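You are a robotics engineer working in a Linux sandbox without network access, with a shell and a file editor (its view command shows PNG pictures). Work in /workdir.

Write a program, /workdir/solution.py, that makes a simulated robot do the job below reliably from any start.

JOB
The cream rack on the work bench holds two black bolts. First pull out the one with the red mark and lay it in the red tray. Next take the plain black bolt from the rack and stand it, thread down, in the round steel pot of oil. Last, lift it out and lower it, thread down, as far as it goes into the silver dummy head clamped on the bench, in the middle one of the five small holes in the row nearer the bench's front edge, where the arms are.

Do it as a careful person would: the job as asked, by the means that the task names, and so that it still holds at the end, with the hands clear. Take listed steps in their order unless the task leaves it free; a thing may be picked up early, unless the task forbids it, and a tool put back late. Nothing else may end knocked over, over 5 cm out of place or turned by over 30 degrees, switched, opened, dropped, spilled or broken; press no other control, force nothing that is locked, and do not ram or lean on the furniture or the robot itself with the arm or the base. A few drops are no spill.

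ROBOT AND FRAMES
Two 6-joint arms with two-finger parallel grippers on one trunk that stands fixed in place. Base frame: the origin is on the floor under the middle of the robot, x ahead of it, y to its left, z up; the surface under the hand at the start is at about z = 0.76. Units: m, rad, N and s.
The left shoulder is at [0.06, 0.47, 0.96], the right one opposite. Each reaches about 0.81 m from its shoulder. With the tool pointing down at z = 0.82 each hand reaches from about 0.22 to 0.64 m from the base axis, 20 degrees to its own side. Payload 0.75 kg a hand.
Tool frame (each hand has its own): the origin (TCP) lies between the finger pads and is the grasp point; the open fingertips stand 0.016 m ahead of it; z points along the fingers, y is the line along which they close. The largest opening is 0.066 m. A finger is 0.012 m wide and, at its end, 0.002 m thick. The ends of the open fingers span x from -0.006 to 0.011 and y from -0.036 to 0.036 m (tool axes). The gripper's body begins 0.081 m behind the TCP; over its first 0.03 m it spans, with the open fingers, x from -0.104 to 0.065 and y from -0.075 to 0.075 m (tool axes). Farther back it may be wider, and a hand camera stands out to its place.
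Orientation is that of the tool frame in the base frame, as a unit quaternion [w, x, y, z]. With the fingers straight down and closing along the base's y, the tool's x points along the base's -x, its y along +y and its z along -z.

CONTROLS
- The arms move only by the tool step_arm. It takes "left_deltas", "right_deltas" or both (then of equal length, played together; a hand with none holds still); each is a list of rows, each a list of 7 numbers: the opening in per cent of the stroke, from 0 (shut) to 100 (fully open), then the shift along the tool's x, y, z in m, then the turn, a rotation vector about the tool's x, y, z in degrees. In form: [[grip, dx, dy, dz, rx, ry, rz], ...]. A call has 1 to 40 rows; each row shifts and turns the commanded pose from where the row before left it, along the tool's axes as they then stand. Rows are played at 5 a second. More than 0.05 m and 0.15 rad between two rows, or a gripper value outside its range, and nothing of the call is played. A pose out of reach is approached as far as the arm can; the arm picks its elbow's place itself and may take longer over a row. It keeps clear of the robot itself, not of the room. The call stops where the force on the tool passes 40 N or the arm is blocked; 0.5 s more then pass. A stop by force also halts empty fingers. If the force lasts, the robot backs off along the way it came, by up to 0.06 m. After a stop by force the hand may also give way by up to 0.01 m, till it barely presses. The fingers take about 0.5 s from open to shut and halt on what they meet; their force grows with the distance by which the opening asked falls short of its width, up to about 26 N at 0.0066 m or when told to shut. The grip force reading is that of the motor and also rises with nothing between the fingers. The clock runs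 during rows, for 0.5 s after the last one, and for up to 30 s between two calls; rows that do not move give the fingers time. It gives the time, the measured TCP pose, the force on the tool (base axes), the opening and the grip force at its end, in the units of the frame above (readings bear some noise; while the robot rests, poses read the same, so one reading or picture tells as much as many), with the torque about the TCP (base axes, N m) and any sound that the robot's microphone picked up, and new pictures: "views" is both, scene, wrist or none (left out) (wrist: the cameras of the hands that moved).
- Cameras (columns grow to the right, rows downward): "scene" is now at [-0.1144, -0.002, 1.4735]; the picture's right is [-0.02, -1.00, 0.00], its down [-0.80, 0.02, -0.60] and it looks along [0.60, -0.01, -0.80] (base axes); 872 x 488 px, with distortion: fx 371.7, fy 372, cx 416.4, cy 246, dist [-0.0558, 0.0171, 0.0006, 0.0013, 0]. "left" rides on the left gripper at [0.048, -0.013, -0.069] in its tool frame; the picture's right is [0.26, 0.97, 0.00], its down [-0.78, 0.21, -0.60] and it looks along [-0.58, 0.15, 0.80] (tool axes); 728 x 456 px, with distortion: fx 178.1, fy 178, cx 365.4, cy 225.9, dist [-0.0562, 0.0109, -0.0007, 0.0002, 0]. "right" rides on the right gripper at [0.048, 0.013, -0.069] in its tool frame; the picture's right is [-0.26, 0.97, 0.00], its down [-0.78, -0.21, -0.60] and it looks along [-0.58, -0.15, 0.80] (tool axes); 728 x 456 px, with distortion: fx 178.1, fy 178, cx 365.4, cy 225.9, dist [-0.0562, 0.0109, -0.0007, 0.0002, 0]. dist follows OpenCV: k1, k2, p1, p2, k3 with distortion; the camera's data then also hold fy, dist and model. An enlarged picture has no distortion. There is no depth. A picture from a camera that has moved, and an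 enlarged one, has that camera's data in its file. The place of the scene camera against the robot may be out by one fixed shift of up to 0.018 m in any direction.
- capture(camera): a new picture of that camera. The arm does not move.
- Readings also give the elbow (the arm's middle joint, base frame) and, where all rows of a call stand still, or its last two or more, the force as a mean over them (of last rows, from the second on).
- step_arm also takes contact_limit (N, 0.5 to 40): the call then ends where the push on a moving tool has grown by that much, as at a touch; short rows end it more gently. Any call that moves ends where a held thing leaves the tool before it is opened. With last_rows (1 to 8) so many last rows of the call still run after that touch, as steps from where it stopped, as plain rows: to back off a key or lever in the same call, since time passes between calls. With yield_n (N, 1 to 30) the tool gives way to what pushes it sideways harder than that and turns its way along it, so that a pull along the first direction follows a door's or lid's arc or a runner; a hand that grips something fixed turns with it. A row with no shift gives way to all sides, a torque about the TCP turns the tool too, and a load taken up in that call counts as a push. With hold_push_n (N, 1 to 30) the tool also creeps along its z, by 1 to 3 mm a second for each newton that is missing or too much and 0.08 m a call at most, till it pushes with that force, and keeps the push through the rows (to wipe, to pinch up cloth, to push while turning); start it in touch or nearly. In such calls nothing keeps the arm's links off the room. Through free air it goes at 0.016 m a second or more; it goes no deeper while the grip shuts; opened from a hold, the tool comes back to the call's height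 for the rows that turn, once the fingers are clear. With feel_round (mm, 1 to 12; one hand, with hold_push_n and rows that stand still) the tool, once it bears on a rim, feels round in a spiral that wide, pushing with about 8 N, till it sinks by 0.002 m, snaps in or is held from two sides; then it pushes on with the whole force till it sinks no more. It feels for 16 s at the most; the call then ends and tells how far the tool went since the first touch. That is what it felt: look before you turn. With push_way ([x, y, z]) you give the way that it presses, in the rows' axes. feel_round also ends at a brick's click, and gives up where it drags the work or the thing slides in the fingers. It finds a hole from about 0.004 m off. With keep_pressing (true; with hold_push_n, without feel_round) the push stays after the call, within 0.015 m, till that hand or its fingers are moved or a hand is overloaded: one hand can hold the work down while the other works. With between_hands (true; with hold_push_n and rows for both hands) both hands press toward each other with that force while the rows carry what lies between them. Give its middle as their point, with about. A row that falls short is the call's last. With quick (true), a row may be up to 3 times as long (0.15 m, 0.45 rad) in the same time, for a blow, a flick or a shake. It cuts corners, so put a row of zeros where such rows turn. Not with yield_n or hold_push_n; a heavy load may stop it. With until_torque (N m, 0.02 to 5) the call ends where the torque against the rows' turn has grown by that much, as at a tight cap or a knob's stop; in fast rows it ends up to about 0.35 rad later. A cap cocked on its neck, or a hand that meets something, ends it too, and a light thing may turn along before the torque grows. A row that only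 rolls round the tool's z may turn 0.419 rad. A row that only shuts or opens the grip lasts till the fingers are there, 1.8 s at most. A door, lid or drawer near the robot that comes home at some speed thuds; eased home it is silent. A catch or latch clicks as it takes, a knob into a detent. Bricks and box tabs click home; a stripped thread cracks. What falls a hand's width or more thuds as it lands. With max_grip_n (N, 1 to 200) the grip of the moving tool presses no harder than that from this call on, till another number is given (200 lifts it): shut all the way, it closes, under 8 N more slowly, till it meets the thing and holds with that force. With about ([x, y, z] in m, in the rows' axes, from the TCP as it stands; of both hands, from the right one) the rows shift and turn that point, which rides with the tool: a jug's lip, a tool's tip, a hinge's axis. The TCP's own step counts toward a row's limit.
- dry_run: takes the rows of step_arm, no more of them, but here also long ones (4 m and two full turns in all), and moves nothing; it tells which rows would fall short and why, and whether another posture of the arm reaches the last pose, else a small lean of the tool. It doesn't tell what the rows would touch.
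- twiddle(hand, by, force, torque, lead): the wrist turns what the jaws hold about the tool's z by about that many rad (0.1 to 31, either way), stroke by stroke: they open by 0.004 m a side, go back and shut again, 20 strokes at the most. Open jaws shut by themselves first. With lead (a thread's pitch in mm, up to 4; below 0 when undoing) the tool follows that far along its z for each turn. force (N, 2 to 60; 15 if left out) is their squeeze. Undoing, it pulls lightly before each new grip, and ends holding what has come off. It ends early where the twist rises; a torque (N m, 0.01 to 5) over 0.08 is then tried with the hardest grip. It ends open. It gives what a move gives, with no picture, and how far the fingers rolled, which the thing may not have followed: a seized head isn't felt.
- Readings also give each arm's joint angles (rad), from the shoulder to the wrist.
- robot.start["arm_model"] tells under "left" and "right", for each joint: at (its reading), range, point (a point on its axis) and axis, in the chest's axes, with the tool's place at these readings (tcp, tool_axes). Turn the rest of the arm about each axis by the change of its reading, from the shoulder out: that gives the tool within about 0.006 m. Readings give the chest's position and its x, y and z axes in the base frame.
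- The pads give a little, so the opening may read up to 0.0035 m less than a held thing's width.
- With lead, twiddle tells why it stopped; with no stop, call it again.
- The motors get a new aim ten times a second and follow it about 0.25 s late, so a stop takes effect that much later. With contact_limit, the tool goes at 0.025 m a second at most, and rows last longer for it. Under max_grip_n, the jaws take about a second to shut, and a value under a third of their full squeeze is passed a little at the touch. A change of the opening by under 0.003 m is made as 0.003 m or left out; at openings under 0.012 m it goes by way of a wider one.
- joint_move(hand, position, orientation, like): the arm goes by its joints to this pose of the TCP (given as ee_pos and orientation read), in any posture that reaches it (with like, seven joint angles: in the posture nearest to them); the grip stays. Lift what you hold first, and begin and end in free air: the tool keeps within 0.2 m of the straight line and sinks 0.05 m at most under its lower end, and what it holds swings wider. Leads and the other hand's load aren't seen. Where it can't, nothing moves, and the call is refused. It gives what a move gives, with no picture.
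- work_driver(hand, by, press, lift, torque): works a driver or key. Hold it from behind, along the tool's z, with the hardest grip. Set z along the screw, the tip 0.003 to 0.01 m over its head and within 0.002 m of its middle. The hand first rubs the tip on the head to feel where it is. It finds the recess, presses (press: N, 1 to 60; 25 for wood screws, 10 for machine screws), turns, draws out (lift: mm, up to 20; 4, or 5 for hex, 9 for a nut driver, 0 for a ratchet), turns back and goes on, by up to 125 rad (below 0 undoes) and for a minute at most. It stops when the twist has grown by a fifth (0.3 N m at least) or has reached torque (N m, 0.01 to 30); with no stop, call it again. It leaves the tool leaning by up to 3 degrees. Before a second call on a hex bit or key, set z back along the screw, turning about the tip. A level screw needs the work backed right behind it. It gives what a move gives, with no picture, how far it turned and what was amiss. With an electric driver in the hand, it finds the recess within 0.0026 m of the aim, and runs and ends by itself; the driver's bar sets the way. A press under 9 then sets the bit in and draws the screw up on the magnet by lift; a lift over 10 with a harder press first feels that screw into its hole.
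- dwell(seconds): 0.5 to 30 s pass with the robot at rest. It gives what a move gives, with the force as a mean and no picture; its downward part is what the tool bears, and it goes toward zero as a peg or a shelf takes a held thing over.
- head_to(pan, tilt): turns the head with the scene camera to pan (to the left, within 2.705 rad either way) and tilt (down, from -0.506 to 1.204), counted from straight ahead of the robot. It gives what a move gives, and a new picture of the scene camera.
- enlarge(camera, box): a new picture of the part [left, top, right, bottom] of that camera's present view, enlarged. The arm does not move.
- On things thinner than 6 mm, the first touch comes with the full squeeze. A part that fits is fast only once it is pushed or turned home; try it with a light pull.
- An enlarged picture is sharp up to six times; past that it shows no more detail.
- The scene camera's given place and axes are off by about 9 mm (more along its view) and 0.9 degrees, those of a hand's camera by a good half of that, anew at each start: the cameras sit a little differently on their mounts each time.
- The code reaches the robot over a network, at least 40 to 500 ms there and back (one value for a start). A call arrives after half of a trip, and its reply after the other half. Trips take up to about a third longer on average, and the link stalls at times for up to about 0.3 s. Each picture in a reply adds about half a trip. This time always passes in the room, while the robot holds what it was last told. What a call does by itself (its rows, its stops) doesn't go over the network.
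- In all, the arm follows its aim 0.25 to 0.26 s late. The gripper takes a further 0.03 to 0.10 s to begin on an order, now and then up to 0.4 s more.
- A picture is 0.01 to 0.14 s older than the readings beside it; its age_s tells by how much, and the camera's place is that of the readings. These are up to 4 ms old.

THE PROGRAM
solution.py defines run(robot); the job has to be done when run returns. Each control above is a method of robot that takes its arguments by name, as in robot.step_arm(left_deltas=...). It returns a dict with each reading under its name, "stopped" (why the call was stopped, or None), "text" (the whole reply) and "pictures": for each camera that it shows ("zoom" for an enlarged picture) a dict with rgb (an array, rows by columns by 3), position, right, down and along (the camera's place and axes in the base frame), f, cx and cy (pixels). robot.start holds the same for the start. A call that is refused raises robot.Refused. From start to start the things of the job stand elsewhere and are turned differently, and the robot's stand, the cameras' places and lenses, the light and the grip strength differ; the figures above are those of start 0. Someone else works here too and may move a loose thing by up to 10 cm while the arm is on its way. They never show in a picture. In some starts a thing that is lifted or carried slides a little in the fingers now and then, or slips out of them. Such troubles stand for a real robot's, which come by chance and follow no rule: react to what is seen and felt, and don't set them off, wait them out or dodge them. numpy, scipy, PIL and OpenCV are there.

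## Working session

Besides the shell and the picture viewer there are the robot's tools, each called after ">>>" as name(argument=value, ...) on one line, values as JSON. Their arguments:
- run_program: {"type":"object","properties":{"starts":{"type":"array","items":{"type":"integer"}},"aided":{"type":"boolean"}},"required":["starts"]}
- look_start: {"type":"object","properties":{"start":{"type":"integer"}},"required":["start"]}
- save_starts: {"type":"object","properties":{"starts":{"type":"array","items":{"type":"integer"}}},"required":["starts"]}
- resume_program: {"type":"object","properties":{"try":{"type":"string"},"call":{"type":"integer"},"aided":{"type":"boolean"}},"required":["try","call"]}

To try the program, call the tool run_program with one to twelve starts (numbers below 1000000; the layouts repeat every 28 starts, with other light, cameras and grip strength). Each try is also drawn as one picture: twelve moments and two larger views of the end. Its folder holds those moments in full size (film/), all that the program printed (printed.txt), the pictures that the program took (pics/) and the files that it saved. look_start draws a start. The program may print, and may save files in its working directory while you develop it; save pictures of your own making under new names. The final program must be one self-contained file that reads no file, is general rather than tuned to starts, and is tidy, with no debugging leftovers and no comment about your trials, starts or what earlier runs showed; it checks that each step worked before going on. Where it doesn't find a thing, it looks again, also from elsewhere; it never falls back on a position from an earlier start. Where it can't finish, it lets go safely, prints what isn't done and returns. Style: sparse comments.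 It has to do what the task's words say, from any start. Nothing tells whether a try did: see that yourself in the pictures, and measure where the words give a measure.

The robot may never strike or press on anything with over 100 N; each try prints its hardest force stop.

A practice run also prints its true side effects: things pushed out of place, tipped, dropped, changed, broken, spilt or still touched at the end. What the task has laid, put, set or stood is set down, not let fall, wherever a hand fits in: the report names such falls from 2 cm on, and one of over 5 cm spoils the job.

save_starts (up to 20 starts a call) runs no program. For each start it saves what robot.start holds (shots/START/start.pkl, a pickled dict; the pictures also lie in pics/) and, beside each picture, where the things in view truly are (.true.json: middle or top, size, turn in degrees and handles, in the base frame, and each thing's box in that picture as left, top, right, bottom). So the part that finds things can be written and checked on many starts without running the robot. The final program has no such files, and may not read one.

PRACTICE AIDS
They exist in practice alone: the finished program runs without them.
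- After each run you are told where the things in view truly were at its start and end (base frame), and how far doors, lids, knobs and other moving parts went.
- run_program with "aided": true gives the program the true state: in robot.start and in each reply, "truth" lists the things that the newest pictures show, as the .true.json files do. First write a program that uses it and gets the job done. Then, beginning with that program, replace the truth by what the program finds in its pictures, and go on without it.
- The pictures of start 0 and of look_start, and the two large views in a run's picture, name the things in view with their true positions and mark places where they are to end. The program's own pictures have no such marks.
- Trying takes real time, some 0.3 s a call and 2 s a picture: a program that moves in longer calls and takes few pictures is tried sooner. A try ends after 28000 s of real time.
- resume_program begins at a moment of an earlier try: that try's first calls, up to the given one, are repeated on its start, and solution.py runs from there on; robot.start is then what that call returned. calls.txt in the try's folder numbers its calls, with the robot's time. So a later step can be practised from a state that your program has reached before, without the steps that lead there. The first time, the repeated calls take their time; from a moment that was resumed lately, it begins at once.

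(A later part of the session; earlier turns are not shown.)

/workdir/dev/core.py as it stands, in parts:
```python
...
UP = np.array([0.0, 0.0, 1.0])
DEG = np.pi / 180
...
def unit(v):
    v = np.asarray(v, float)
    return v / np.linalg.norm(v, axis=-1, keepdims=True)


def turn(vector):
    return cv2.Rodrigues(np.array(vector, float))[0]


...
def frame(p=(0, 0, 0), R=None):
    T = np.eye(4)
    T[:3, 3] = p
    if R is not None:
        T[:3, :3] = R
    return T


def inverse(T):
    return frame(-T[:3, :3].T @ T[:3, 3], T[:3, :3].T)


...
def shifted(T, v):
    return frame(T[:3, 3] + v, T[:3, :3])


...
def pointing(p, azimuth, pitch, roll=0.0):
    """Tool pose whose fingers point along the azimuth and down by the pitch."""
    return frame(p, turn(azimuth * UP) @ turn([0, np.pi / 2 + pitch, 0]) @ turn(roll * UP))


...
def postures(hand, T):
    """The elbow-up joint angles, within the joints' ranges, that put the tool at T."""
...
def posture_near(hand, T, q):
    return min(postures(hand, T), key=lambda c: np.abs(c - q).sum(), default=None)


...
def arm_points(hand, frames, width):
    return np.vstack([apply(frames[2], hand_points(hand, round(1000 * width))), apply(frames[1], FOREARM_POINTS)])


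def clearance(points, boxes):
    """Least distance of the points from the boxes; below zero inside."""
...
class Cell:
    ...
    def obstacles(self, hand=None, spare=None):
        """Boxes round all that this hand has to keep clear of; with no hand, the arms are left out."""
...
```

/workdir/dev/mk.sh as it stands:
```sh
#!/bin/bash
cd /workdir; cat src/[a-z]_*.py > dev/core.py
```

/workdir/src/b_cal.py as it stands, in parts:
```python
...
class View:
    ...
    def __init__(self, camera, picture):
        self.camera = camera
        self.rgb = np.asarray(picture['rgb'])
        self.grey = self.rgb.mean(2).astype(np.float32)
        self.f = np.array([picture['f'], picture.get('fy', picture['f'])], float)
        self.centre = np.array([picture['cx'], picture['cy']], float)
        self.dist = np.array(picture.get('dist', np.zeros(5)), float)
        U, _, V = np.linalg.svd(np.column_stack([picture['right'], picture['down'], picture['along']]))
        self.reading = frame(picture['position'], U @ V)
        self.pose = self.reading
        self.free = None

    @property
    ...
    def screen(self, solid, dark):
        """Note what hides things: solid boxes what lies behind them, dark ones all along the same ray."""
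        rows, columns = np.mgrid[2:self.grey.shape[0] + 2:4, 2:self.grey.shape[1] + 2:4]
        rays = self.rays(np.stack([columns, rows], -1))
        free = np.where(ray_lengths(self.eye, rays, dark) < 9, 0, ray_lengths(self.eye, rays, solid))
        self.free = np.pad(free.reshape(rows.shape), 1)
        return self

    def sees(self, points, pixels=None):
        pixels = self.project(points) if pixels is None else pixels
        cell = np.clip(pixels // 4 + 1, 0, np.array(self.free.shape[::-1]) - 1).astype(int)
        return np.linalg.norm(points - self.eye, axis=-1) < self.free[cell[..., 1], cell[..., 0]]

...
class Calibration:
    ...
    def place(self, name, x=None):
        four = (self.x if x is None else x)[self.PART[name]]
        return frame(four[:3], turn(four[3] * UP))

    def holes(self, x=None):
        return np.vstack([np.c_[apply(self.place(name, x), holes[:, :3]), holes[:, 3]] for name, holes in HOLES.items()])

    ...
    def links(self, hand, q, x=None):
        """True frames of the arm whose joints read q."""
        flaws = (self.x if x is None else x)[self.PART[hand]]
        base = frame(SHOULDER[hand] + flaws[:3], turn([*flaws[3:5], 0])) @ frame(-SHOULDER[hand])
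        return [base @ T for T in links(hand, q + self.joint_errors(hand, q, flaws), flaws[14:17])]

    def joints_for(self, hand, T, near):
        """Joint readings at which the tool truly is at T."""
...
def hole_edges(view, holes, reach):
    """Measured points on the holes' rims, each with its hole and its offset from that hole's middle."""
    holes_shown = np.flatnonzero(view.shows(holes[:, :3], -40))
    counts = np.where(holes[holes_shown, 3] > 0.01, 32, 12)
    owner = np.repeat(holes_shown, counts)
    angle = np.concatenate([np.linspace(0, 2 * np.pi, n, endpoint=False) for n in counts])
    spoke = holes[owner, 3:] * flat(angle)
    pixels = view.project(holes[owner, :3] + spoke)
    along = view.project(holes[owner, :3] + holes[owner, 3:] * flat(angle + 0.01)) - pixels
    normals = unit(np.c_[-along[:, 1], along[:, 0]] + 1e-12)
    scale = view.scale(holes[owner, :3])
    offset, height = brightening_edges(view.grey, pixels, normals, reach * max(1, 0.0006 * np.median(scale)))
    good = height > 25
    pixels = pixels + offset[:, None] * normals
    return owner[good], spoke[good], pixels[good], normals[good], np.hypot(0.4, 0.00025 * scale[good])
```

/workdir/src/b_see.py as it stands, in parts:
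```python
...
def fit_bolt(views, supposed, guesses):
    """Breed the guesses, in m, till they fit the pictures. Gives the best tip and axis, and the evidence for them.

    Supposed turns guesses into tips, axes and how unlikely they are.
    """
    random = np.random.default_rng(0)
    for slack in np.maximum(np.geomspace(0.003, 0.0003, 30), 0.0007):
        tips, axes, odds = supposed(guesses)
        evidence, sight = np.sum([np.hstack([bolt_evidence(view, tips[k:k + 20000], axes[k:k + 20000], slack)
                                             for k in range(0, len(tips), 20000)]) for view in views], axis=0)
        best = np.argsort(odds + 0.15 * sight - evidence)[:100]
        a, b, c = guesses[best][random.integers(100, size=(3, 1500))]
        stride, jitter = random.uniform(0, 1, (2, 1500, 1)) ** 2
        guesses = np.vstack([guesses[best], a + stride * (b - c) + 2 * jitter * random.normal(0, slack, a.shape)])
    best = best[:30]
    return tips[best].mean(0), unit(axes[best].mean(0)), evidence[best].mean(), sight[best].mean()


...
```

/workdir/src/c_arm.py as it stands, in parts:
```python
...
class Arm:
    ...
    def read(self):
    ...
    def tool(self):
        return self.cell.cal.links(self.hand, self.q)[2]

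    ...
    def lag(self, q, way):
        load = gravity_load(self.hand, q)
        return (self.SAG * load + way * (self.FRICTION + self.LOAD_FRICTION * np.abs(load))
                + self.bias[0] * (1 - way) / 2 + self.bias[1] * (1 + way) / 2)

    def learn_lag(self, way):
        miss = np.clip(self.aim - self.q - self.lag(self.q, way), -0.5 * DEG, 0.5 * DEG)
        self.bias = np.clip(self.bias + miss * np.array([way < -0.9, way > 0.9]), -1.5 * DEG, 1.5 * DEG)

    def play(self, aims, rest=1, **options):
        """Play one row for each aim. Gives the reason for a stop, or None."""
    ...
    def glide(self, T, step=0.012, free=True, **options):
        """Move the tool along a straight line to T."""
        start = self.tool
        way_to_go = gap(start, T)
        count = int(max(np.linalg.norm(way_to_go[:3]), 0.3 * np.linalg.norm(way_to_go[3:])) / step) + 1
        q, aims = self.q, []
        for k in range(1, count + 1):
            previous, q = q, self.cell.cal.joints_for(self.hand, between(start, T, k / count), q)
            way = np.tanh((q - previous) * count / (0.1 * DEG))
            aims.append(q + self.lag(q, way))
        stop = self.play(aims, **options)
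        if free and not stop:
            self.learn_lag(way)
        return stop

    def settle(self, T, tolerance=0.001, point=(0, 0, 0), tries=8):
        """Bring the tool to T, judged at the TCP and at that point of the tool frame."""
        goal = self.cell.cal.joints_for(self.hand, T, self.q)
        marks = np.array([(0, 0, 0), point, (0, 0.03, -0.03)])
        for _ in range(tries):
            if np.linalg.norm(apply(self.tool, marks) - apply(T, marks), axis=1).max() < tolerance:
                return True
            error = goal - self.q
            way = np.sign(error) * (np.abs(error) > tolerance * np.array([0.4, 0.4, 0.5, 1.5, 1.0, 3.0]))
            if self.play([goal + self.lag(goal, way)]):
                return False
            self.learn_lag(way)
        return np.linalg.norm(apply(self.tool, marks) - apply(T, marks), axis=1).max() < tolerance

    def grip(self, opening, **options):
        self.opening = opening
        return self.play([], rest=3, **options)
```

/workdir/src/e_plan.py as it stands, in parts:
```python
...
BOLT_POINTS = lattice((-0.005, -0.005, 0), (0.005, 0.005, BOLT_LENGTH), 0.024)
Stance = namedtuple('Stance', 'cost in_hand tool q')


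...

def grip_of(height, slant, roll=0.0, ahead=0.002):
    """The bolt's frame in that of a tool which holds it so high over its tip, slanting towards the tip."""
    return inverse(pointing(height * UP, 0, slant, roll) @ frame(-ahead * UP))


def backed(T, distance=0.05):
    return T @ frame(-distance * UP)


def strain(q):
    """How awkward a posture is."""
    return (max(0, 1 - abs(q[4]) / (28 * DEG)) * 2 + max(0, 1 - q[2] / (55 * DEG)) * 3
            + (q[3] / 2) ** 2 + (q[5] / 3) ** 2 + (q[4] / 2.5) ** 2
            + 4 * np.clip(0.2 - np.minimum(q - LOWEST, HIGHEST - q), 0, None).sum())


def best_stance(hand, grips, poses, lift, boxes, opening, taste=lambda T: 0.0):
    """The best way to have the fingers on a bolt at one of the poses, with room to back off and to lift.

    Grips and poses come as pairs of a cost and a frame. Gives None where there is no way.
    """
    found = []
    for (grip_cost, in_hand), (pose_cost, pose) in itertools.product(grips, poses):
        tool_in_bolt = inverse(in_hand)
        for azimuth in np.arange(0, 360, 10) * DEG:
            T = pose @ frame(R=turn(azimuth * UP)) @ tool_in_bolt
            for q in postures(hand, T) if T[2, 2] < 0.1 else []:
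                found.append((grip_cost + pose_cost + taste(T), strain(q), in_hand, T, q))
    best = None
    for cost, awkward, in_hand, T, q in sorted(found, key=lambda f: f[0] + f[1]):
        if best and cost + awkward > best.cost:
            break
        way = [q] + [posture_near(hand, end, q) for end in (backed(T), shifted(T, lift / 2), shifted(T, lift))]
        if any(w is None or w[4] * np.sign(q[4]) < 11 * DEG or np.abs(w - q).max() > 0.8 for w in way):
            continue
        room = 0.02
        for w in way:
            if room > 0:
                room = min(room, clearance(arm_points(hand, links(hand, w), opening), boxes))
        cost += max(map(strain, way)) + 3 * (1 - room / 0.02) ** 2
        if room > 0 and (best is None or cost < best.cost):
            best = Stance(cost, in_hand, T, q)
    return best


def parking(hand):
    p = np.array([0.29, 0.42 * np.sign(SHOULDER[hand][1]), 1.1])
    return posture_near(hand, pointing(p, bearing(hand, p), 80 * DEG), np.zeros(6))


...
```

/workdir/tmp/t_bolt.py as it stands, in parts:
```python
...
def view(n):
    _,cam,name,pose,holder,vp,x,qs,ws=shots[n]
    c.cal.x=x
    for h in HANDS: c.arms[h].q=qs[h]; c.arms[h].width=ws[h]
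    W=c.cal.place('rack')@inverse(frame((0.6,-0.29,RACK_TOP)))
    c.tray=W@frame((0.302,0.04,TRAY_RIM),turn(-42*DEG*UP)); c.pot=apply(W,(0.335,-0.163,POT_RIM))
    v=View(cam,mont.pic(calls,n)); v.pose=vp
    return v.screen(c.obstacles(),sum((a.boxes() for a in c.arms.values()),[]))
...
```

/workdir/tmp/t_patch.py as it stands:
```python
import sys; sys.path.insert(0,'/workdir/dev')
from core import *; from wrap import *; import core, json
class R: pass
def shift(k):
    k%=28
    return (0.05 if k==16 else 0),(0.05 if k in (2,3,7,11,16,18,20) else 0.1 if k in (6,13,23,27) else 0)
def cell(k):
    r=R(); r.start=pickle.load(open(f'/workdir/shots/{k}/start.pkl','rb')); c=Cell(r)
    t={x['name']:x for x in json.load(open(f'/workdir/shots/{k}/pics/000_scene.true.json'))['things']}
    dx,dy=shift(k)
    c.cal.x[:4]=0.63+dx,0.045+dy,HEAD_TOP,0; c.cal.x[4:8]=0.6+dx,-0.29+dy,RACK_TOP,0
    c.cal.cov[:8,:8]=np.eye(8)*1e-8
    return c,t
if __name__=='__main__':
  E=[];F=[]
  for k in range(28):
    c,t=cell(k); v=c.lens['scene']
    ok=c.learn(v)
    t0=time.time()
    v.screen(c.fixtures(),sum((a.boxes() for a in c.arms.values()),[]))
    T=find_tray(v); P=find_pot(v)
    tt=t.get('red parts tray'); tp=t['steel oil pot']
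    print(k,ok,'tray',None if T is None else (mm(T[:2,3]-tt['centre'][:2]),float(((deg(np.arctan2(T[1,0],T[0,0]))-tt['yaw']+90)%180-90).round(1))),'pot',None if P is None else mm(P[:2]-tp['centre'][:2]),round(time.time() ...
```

View /workdir/tmp/m.png

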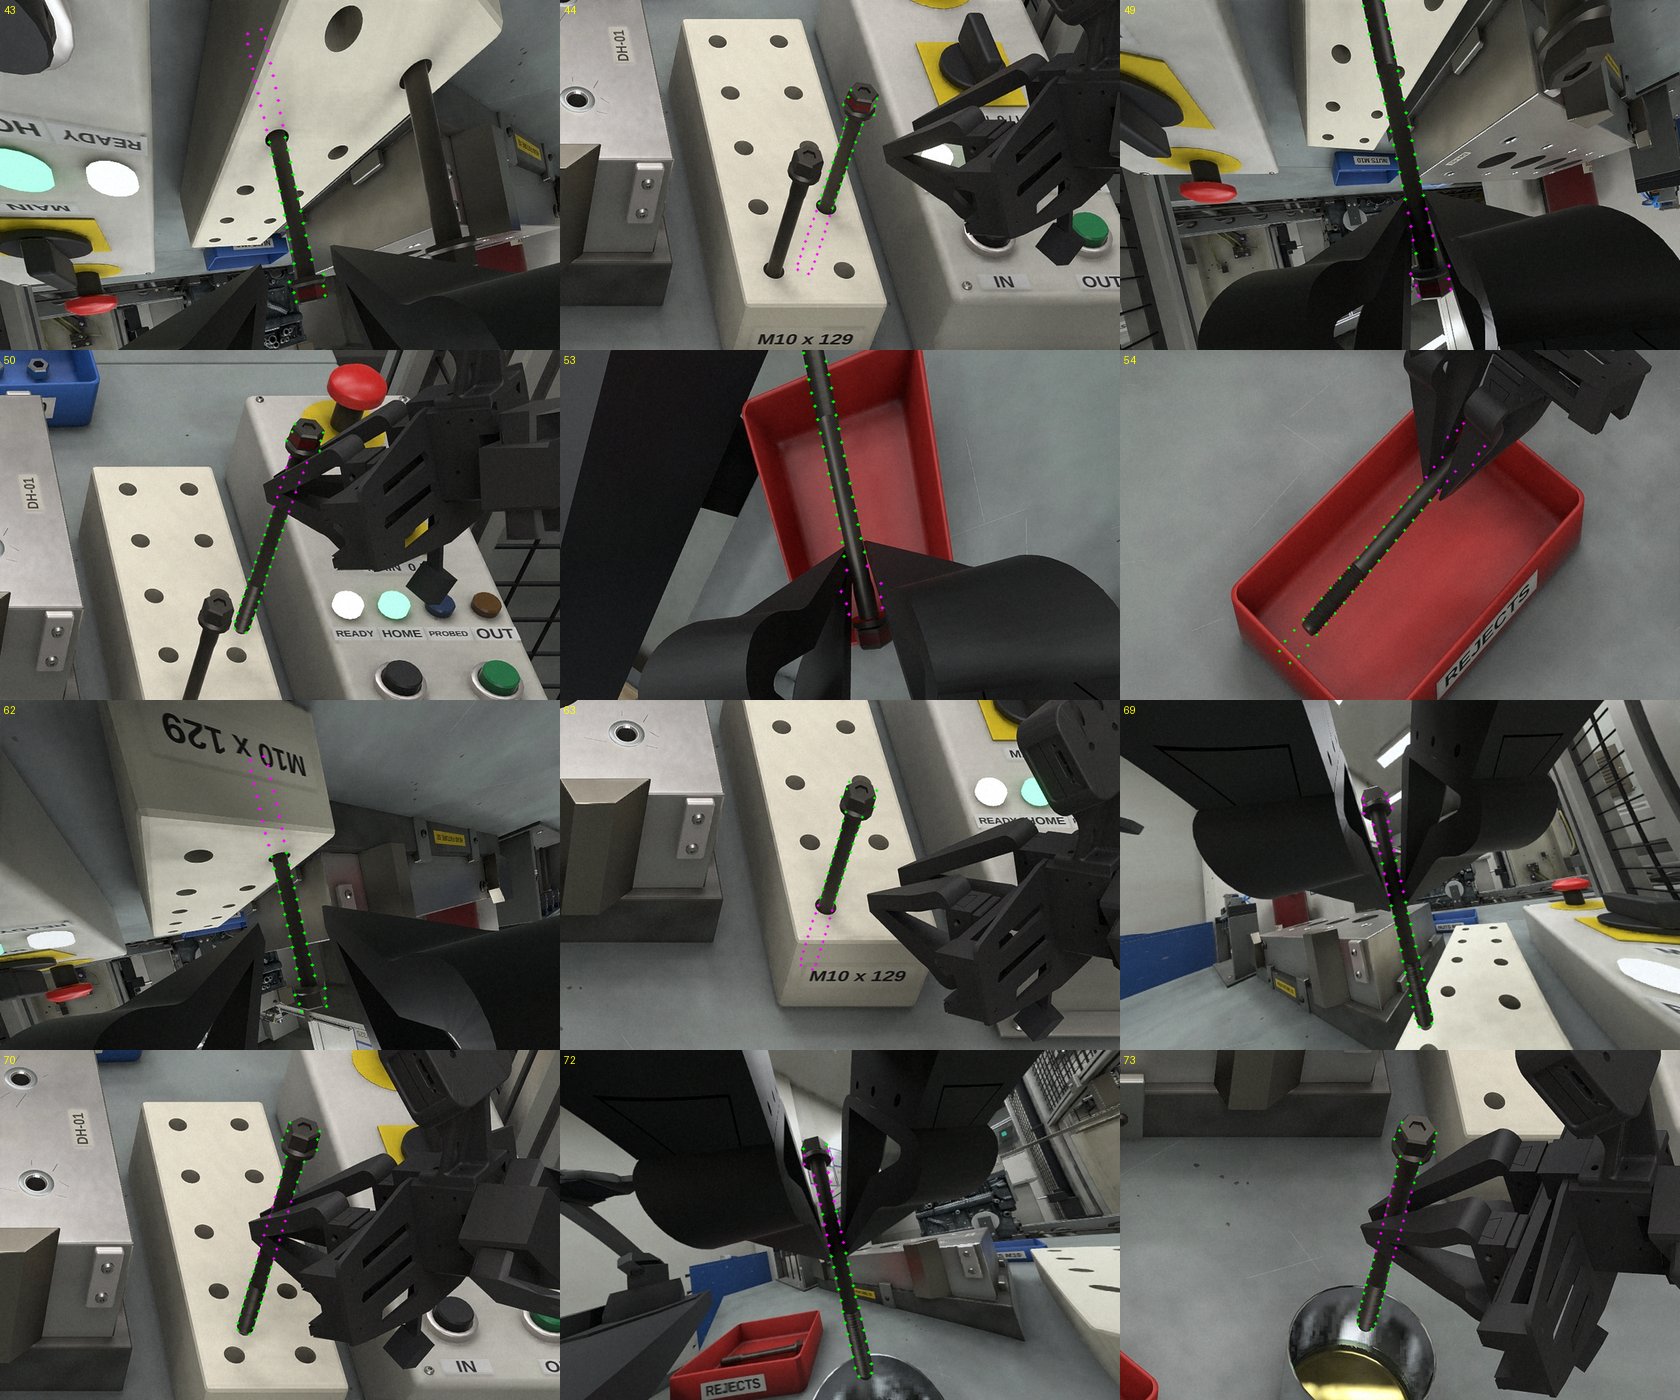

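```bash
cd /workdir; python - <<'E'
p='/workdir/src/b_see.py'; s=open(p).read()
s=s.replace('''    random = np.random.default_rng(0)
    for slack in np.maximum''','''    random, first = np.random.default_rng(0), guesses
    for slack in np.maximum''')
s=s.replace('''        guesses = np.vstack([guesses[best], a + stride * (b - c) + 2 * jitter * random.normal(0, slack, a.shape)])
''','''        young = a + stride * (b - c) + 2 * jitter * random.normal(0, slack, a.shape)
        young = np.where(random.uniform(size=a.shape) < 0.06, random.choice(first, len(a)), young)
        guesses = np.vstack([guesses[best], young])
''')
open(p,'w').write(s)

p='/workdir/src/b_cal.py'; s=open(p).read()
s=s.replace('''    good = height > 25
''','''    good = (height > 25) & view.sees(holes[owner, :3] + spoke + 0.004 * UP)
''')
s=s.replace('''        self.free = None
''','''        self.screen([], [])
''')
open(p,'w').write(s)

p='/workdir/src/c_arm.py'; s=open(p).read()
a=s.index('    def settle'); b=s.index('    def grip(')
s=s[:a]+'''    def ease(self, T, onward):
        """Come to T with each joint already going the way that leads on to the onward pose."""
        goal = self.cell.cal.joints_for(self.hand, T, self.q)
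        ahead = self.cell.cal.joints_for(self.hand, onward, goal) - goal
        way = np.where(ahead < 0, -1.0, 1.0)
        run_up = way * np.maximum(np.abs(ahead), 0.5 * DEG)
        aims = [goal - run_up + self.lag(goal, -way)] * 3
        aims += [goal - part * run_up + self.lag(goal, way) for part in (0.8, 0.55, 0.3, 0.12, 0)]
        stop = self.play(aims)
        if not stop:
            self.learn_lag(way)
        return stop

'''+s[b:]
s=s.replace('''            way = np.tanh((q - previous) * count / (0.1 * DEG))
''','''            way = np.tanh((q - previous) * count / (0.1 * DEG))
''')
open(p,'w').write(s)

p='/workdir/src/e_plan.py'; s=open(p).read()
a=s.index('def best_stance'); b=s.index('def parking')
s=s[:a]+'''def refit(tool, in_hand, pose):
    """The tool pose nearest to this one that has the bolt at the pose."""
    x = pose[:3, :3].T @ (tool @ in_hand)[:3, 0]
    return pose @ frame(R=turn(np.arctan2(x[1], x[0]) * UP)) @ inverse(in_hand)


def grip_height(in_hand):
    return inverse(in_hand)[2, 3]


def best_stance(hand, grips, goal, boxes):
    """The best way to have the fingers on a bolt at the goal, with room to back off and to lift, or None.

    Grips, and the goal's poses, come as pairs of a cost and a frame.
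    """
    found = []
    for (grip_cost, in_hand), (pose_cost, pose) in itertools.product(grips, goal.poses):
        tools = pose @ AZIMUTHS @ inverse(in_hand)
        for T in tools[tools[:, 2, 2] < 0.1]:
            found += [(grip_cost + pose_cost + goal.taste(T), strain(q), in_hand, T, q) for q in postures(hand, T)]
    best = None
    for cost, awkward, in_hand, T, q in sorted(found, key=lambda f: f[0] + f[1]):
        if best and cost + awkward > best.cost:
            break
        way = [q] + [posture_near(hand, end, q) for end in (backed(T), shifted(T, goal.lift / 2), shifted(T, goal.lift))]
        if any(w is None or w[4] * np.sign(q[4]) < 11 * DEG or np.abs(w - q).max() > 0.8 for w in way):
            continue
        room = 0.02
        for w in way:
            if room > 0:
                points = arm_points(hand, links(hand, w), goal.opening)
                room = min(room, clearance(points, boxes))
        cost += max(map(strain, way)) + 3 * (1 - room / 0.02) ** 2
        if goal.sight is not None:
            eye, target = goal.sight
            cost += 4 * max(0, 1 - np.linalg.norm(np.cross(points - eye, unit(target - eye)), axis=1).min() / 0.04)
        if room > 0 and (best is None or cost < best.cost):
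            best = Stance(cost, hand, in_hand, T, q)
    return best


'''+s[b:]
s=s.replace('''Stance = namedtuple('Stance', 'cost in_hand tool q')
''','''AZIMUTHS = np.array([frame(R=turn(angle * DEG * UP)) for angle in range(0, 360, 10)])
OPENING = 0.028
Goal = namedtuple('Goal', 'poses lift opening sight taste', defaults=(OPENING, None, lambda T: 0.0))
Stance = namedtuple('Stance', 'cost hand in_hand tool q')
''')
s=s.replace('''def grip_of(height, slant, roll=0.0, ahead=0.002):''','''def grip_of(height, slant, ahead):''').replace("pointing(height * UP, 0, slant, roll)","pointing(height * UP, 0, slant)")
open(p,'w').write(s)
E
bash dev/mk.sh
cat > tmp/t_hole.py <<'E'
import sys; sys.path.insert(0,'/workdir/tmp')
from t_patch import *
for k in (0,6,16):
    c,t=cell(k); eye=c.lens['scene'].eye
    hole=c.cal.place('head')@frame((-0.0477,0,0)); v=unit((hole[:3,3]-eye)*[1,1,0])
    for h,sl,ah in [(0.112,30,0.004),(0.112,34,0.005),(0.112,38,0.006),(0.112,42,0.008),(0.107,35,0.002),(0.107,40,0.004),(0.107,45,0.006)]:
        out=[]
        for d in (0.1,0.095,0.09,0.086):
            g=Goal([(0,hole@frame(-d*UP))],(d+0.012)*UP,0.028,(eye,hole[:3,3]),lambda T:3*(1-abs(T[:3,1]@v)))
            s=best_stance('left',[(0,grip_of(h,sl*DEG,ah))],g,c.obstacles())
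            out.append(s and '%.1f az%4.0f q5%4.0f room %.1f'%(s.cost,deg(np.arctan2(s.tool[1,2],s.tool[0,2])),deg(s.q[4]),1000*clearance(arm_points('left',links('left',s.q),0.028),c.obstacles())))
        print(k,h,sl,ah,out)
E
python tmp/t_hole.py
```

```text
0 0.112 30 0.004 [None, '6.9 az -20 q5  22 room 3.6', '3.3 az -60 q5  24 room 3.8', '2.4 az -60 q5  24 room 7.8']
0 0.112 34 0.005 [None, '2.8 az -70 q5  37 room 3.7', '2.0 az -60 q5  25 room 8.7', '1.4 az -60 q5  26 room 12.7']
0 0.112 38 0.006 [None, '2.6 az -70 q5  38 room 3.9', '1.6 az -70 q5  39 room 8.9', '1.0 az -70 q5  39 room 12.9']
0 0.112 42 0.008 ['3.6 az -60 q5  31 room 0.0', '2.3 az -60 q5  31 room 5.0', '1.3 az -60 q5  32 room 10.0', '0.9 az -60 q5  32 room 14.0']
0 0.107 35 0.002 [None, None, '3.2 az -70 q5  37 room 1.8', '2.2 az -70 q5  37 room 5.8']
0 0.107 40 0.004 [None, None, '3.0 az -60 q5  29 room 2.5', '2.0 az -60 q5  30 room 6.5']
0 0.107 45 0.006 [None, None, '2.7 az -60 q5  35 room 3.6', '1.9 az -50 q5  28 room 7.6']
6 0.112 30 0.004 [None, '4.1 az -50 q5 -22 room 3.6', '3.1 az -50 q5 -22 room 8.6', '2.3 az -60 q5  33 room 7.8']
6 0.112 34 0.005 [None, '2.9 az -70 q5  42 room 3.7', '2.0 az -70 q5  43 room 8.7', '1.4 az -60 q5  32 room 12.7']
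6 0.112 38 0.006 [None, '2.7 az -70 q5  42 room 3.9', '1.6 az -70 q5  43 room 8.9', '1.1 az -70 q5  43 room 12.9']
6 0.112 42 0.008 ['3.6 az -70 q5  43 room 0.0', '2.3 az -70 q5  43 room 5.0', '1.4 az -70 q5  44 room 10.0', '0.9 az -70 q5  44 room 14.0']
6 0.107 35 0.002 [None, None, '3.3 az -70 q5  42 room 1.8', '2.3 az -70 q5  42 room 5.8']
6 0.107 40 0.004 [None, None, '3.0 az -70 q5  43 room 2.5', '2.0 az -70 q5  43 room 6.5']
6 0.107 45 0.006 [None, None, '2.6 az -70 q5  44 room 3.6', '1.7 az -70 q5  45 room 7.6']
16 0.112 30 0.004 [None, '3.9 az -50 q5  20 room 3.6', '2.8 az -50 q5  20 room 8.6', '2.1 az -60 q5  32 room 7.8']
16 0.112 34 0.005 [None, '2.9 az -60 q5  33 room 3.7', '1.8 az -60 q5  33 room 8.7', '1.2 az -60 q5  33 room 12.7']
16 0.112 38 0.006 [None, '2.7 az -60 q5  35 room 3.9', '1.7 az -60 q5  36 room 8.9', '1.1 az -60 q5  36 room 12.9']
16 0.112 42 0.008 ['3.8 az -50 q5  29 room 0.0', '2.5 az -50 q5  29 room 5.0', '1.5 az -50 q5  30 room 10.0', '1.1 az -50 q5  30 room 14.0']
16 0.107 35 0.002 [None, None, '3.3 az -60 q5  33 room 1.8', '2.3 az -60 q5  33 room 5.8']
16 0.107 40 0.004 [None, None, '3.2 az -60 q5  37 room 2.5', '2.2 az -50 q5  27 room 6.5']
16 0.107 45 0.006 [None, None, '3.1 az -50 q5  33 room 3.6', '2.2 az -50 q5  34 room 7.6']
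```

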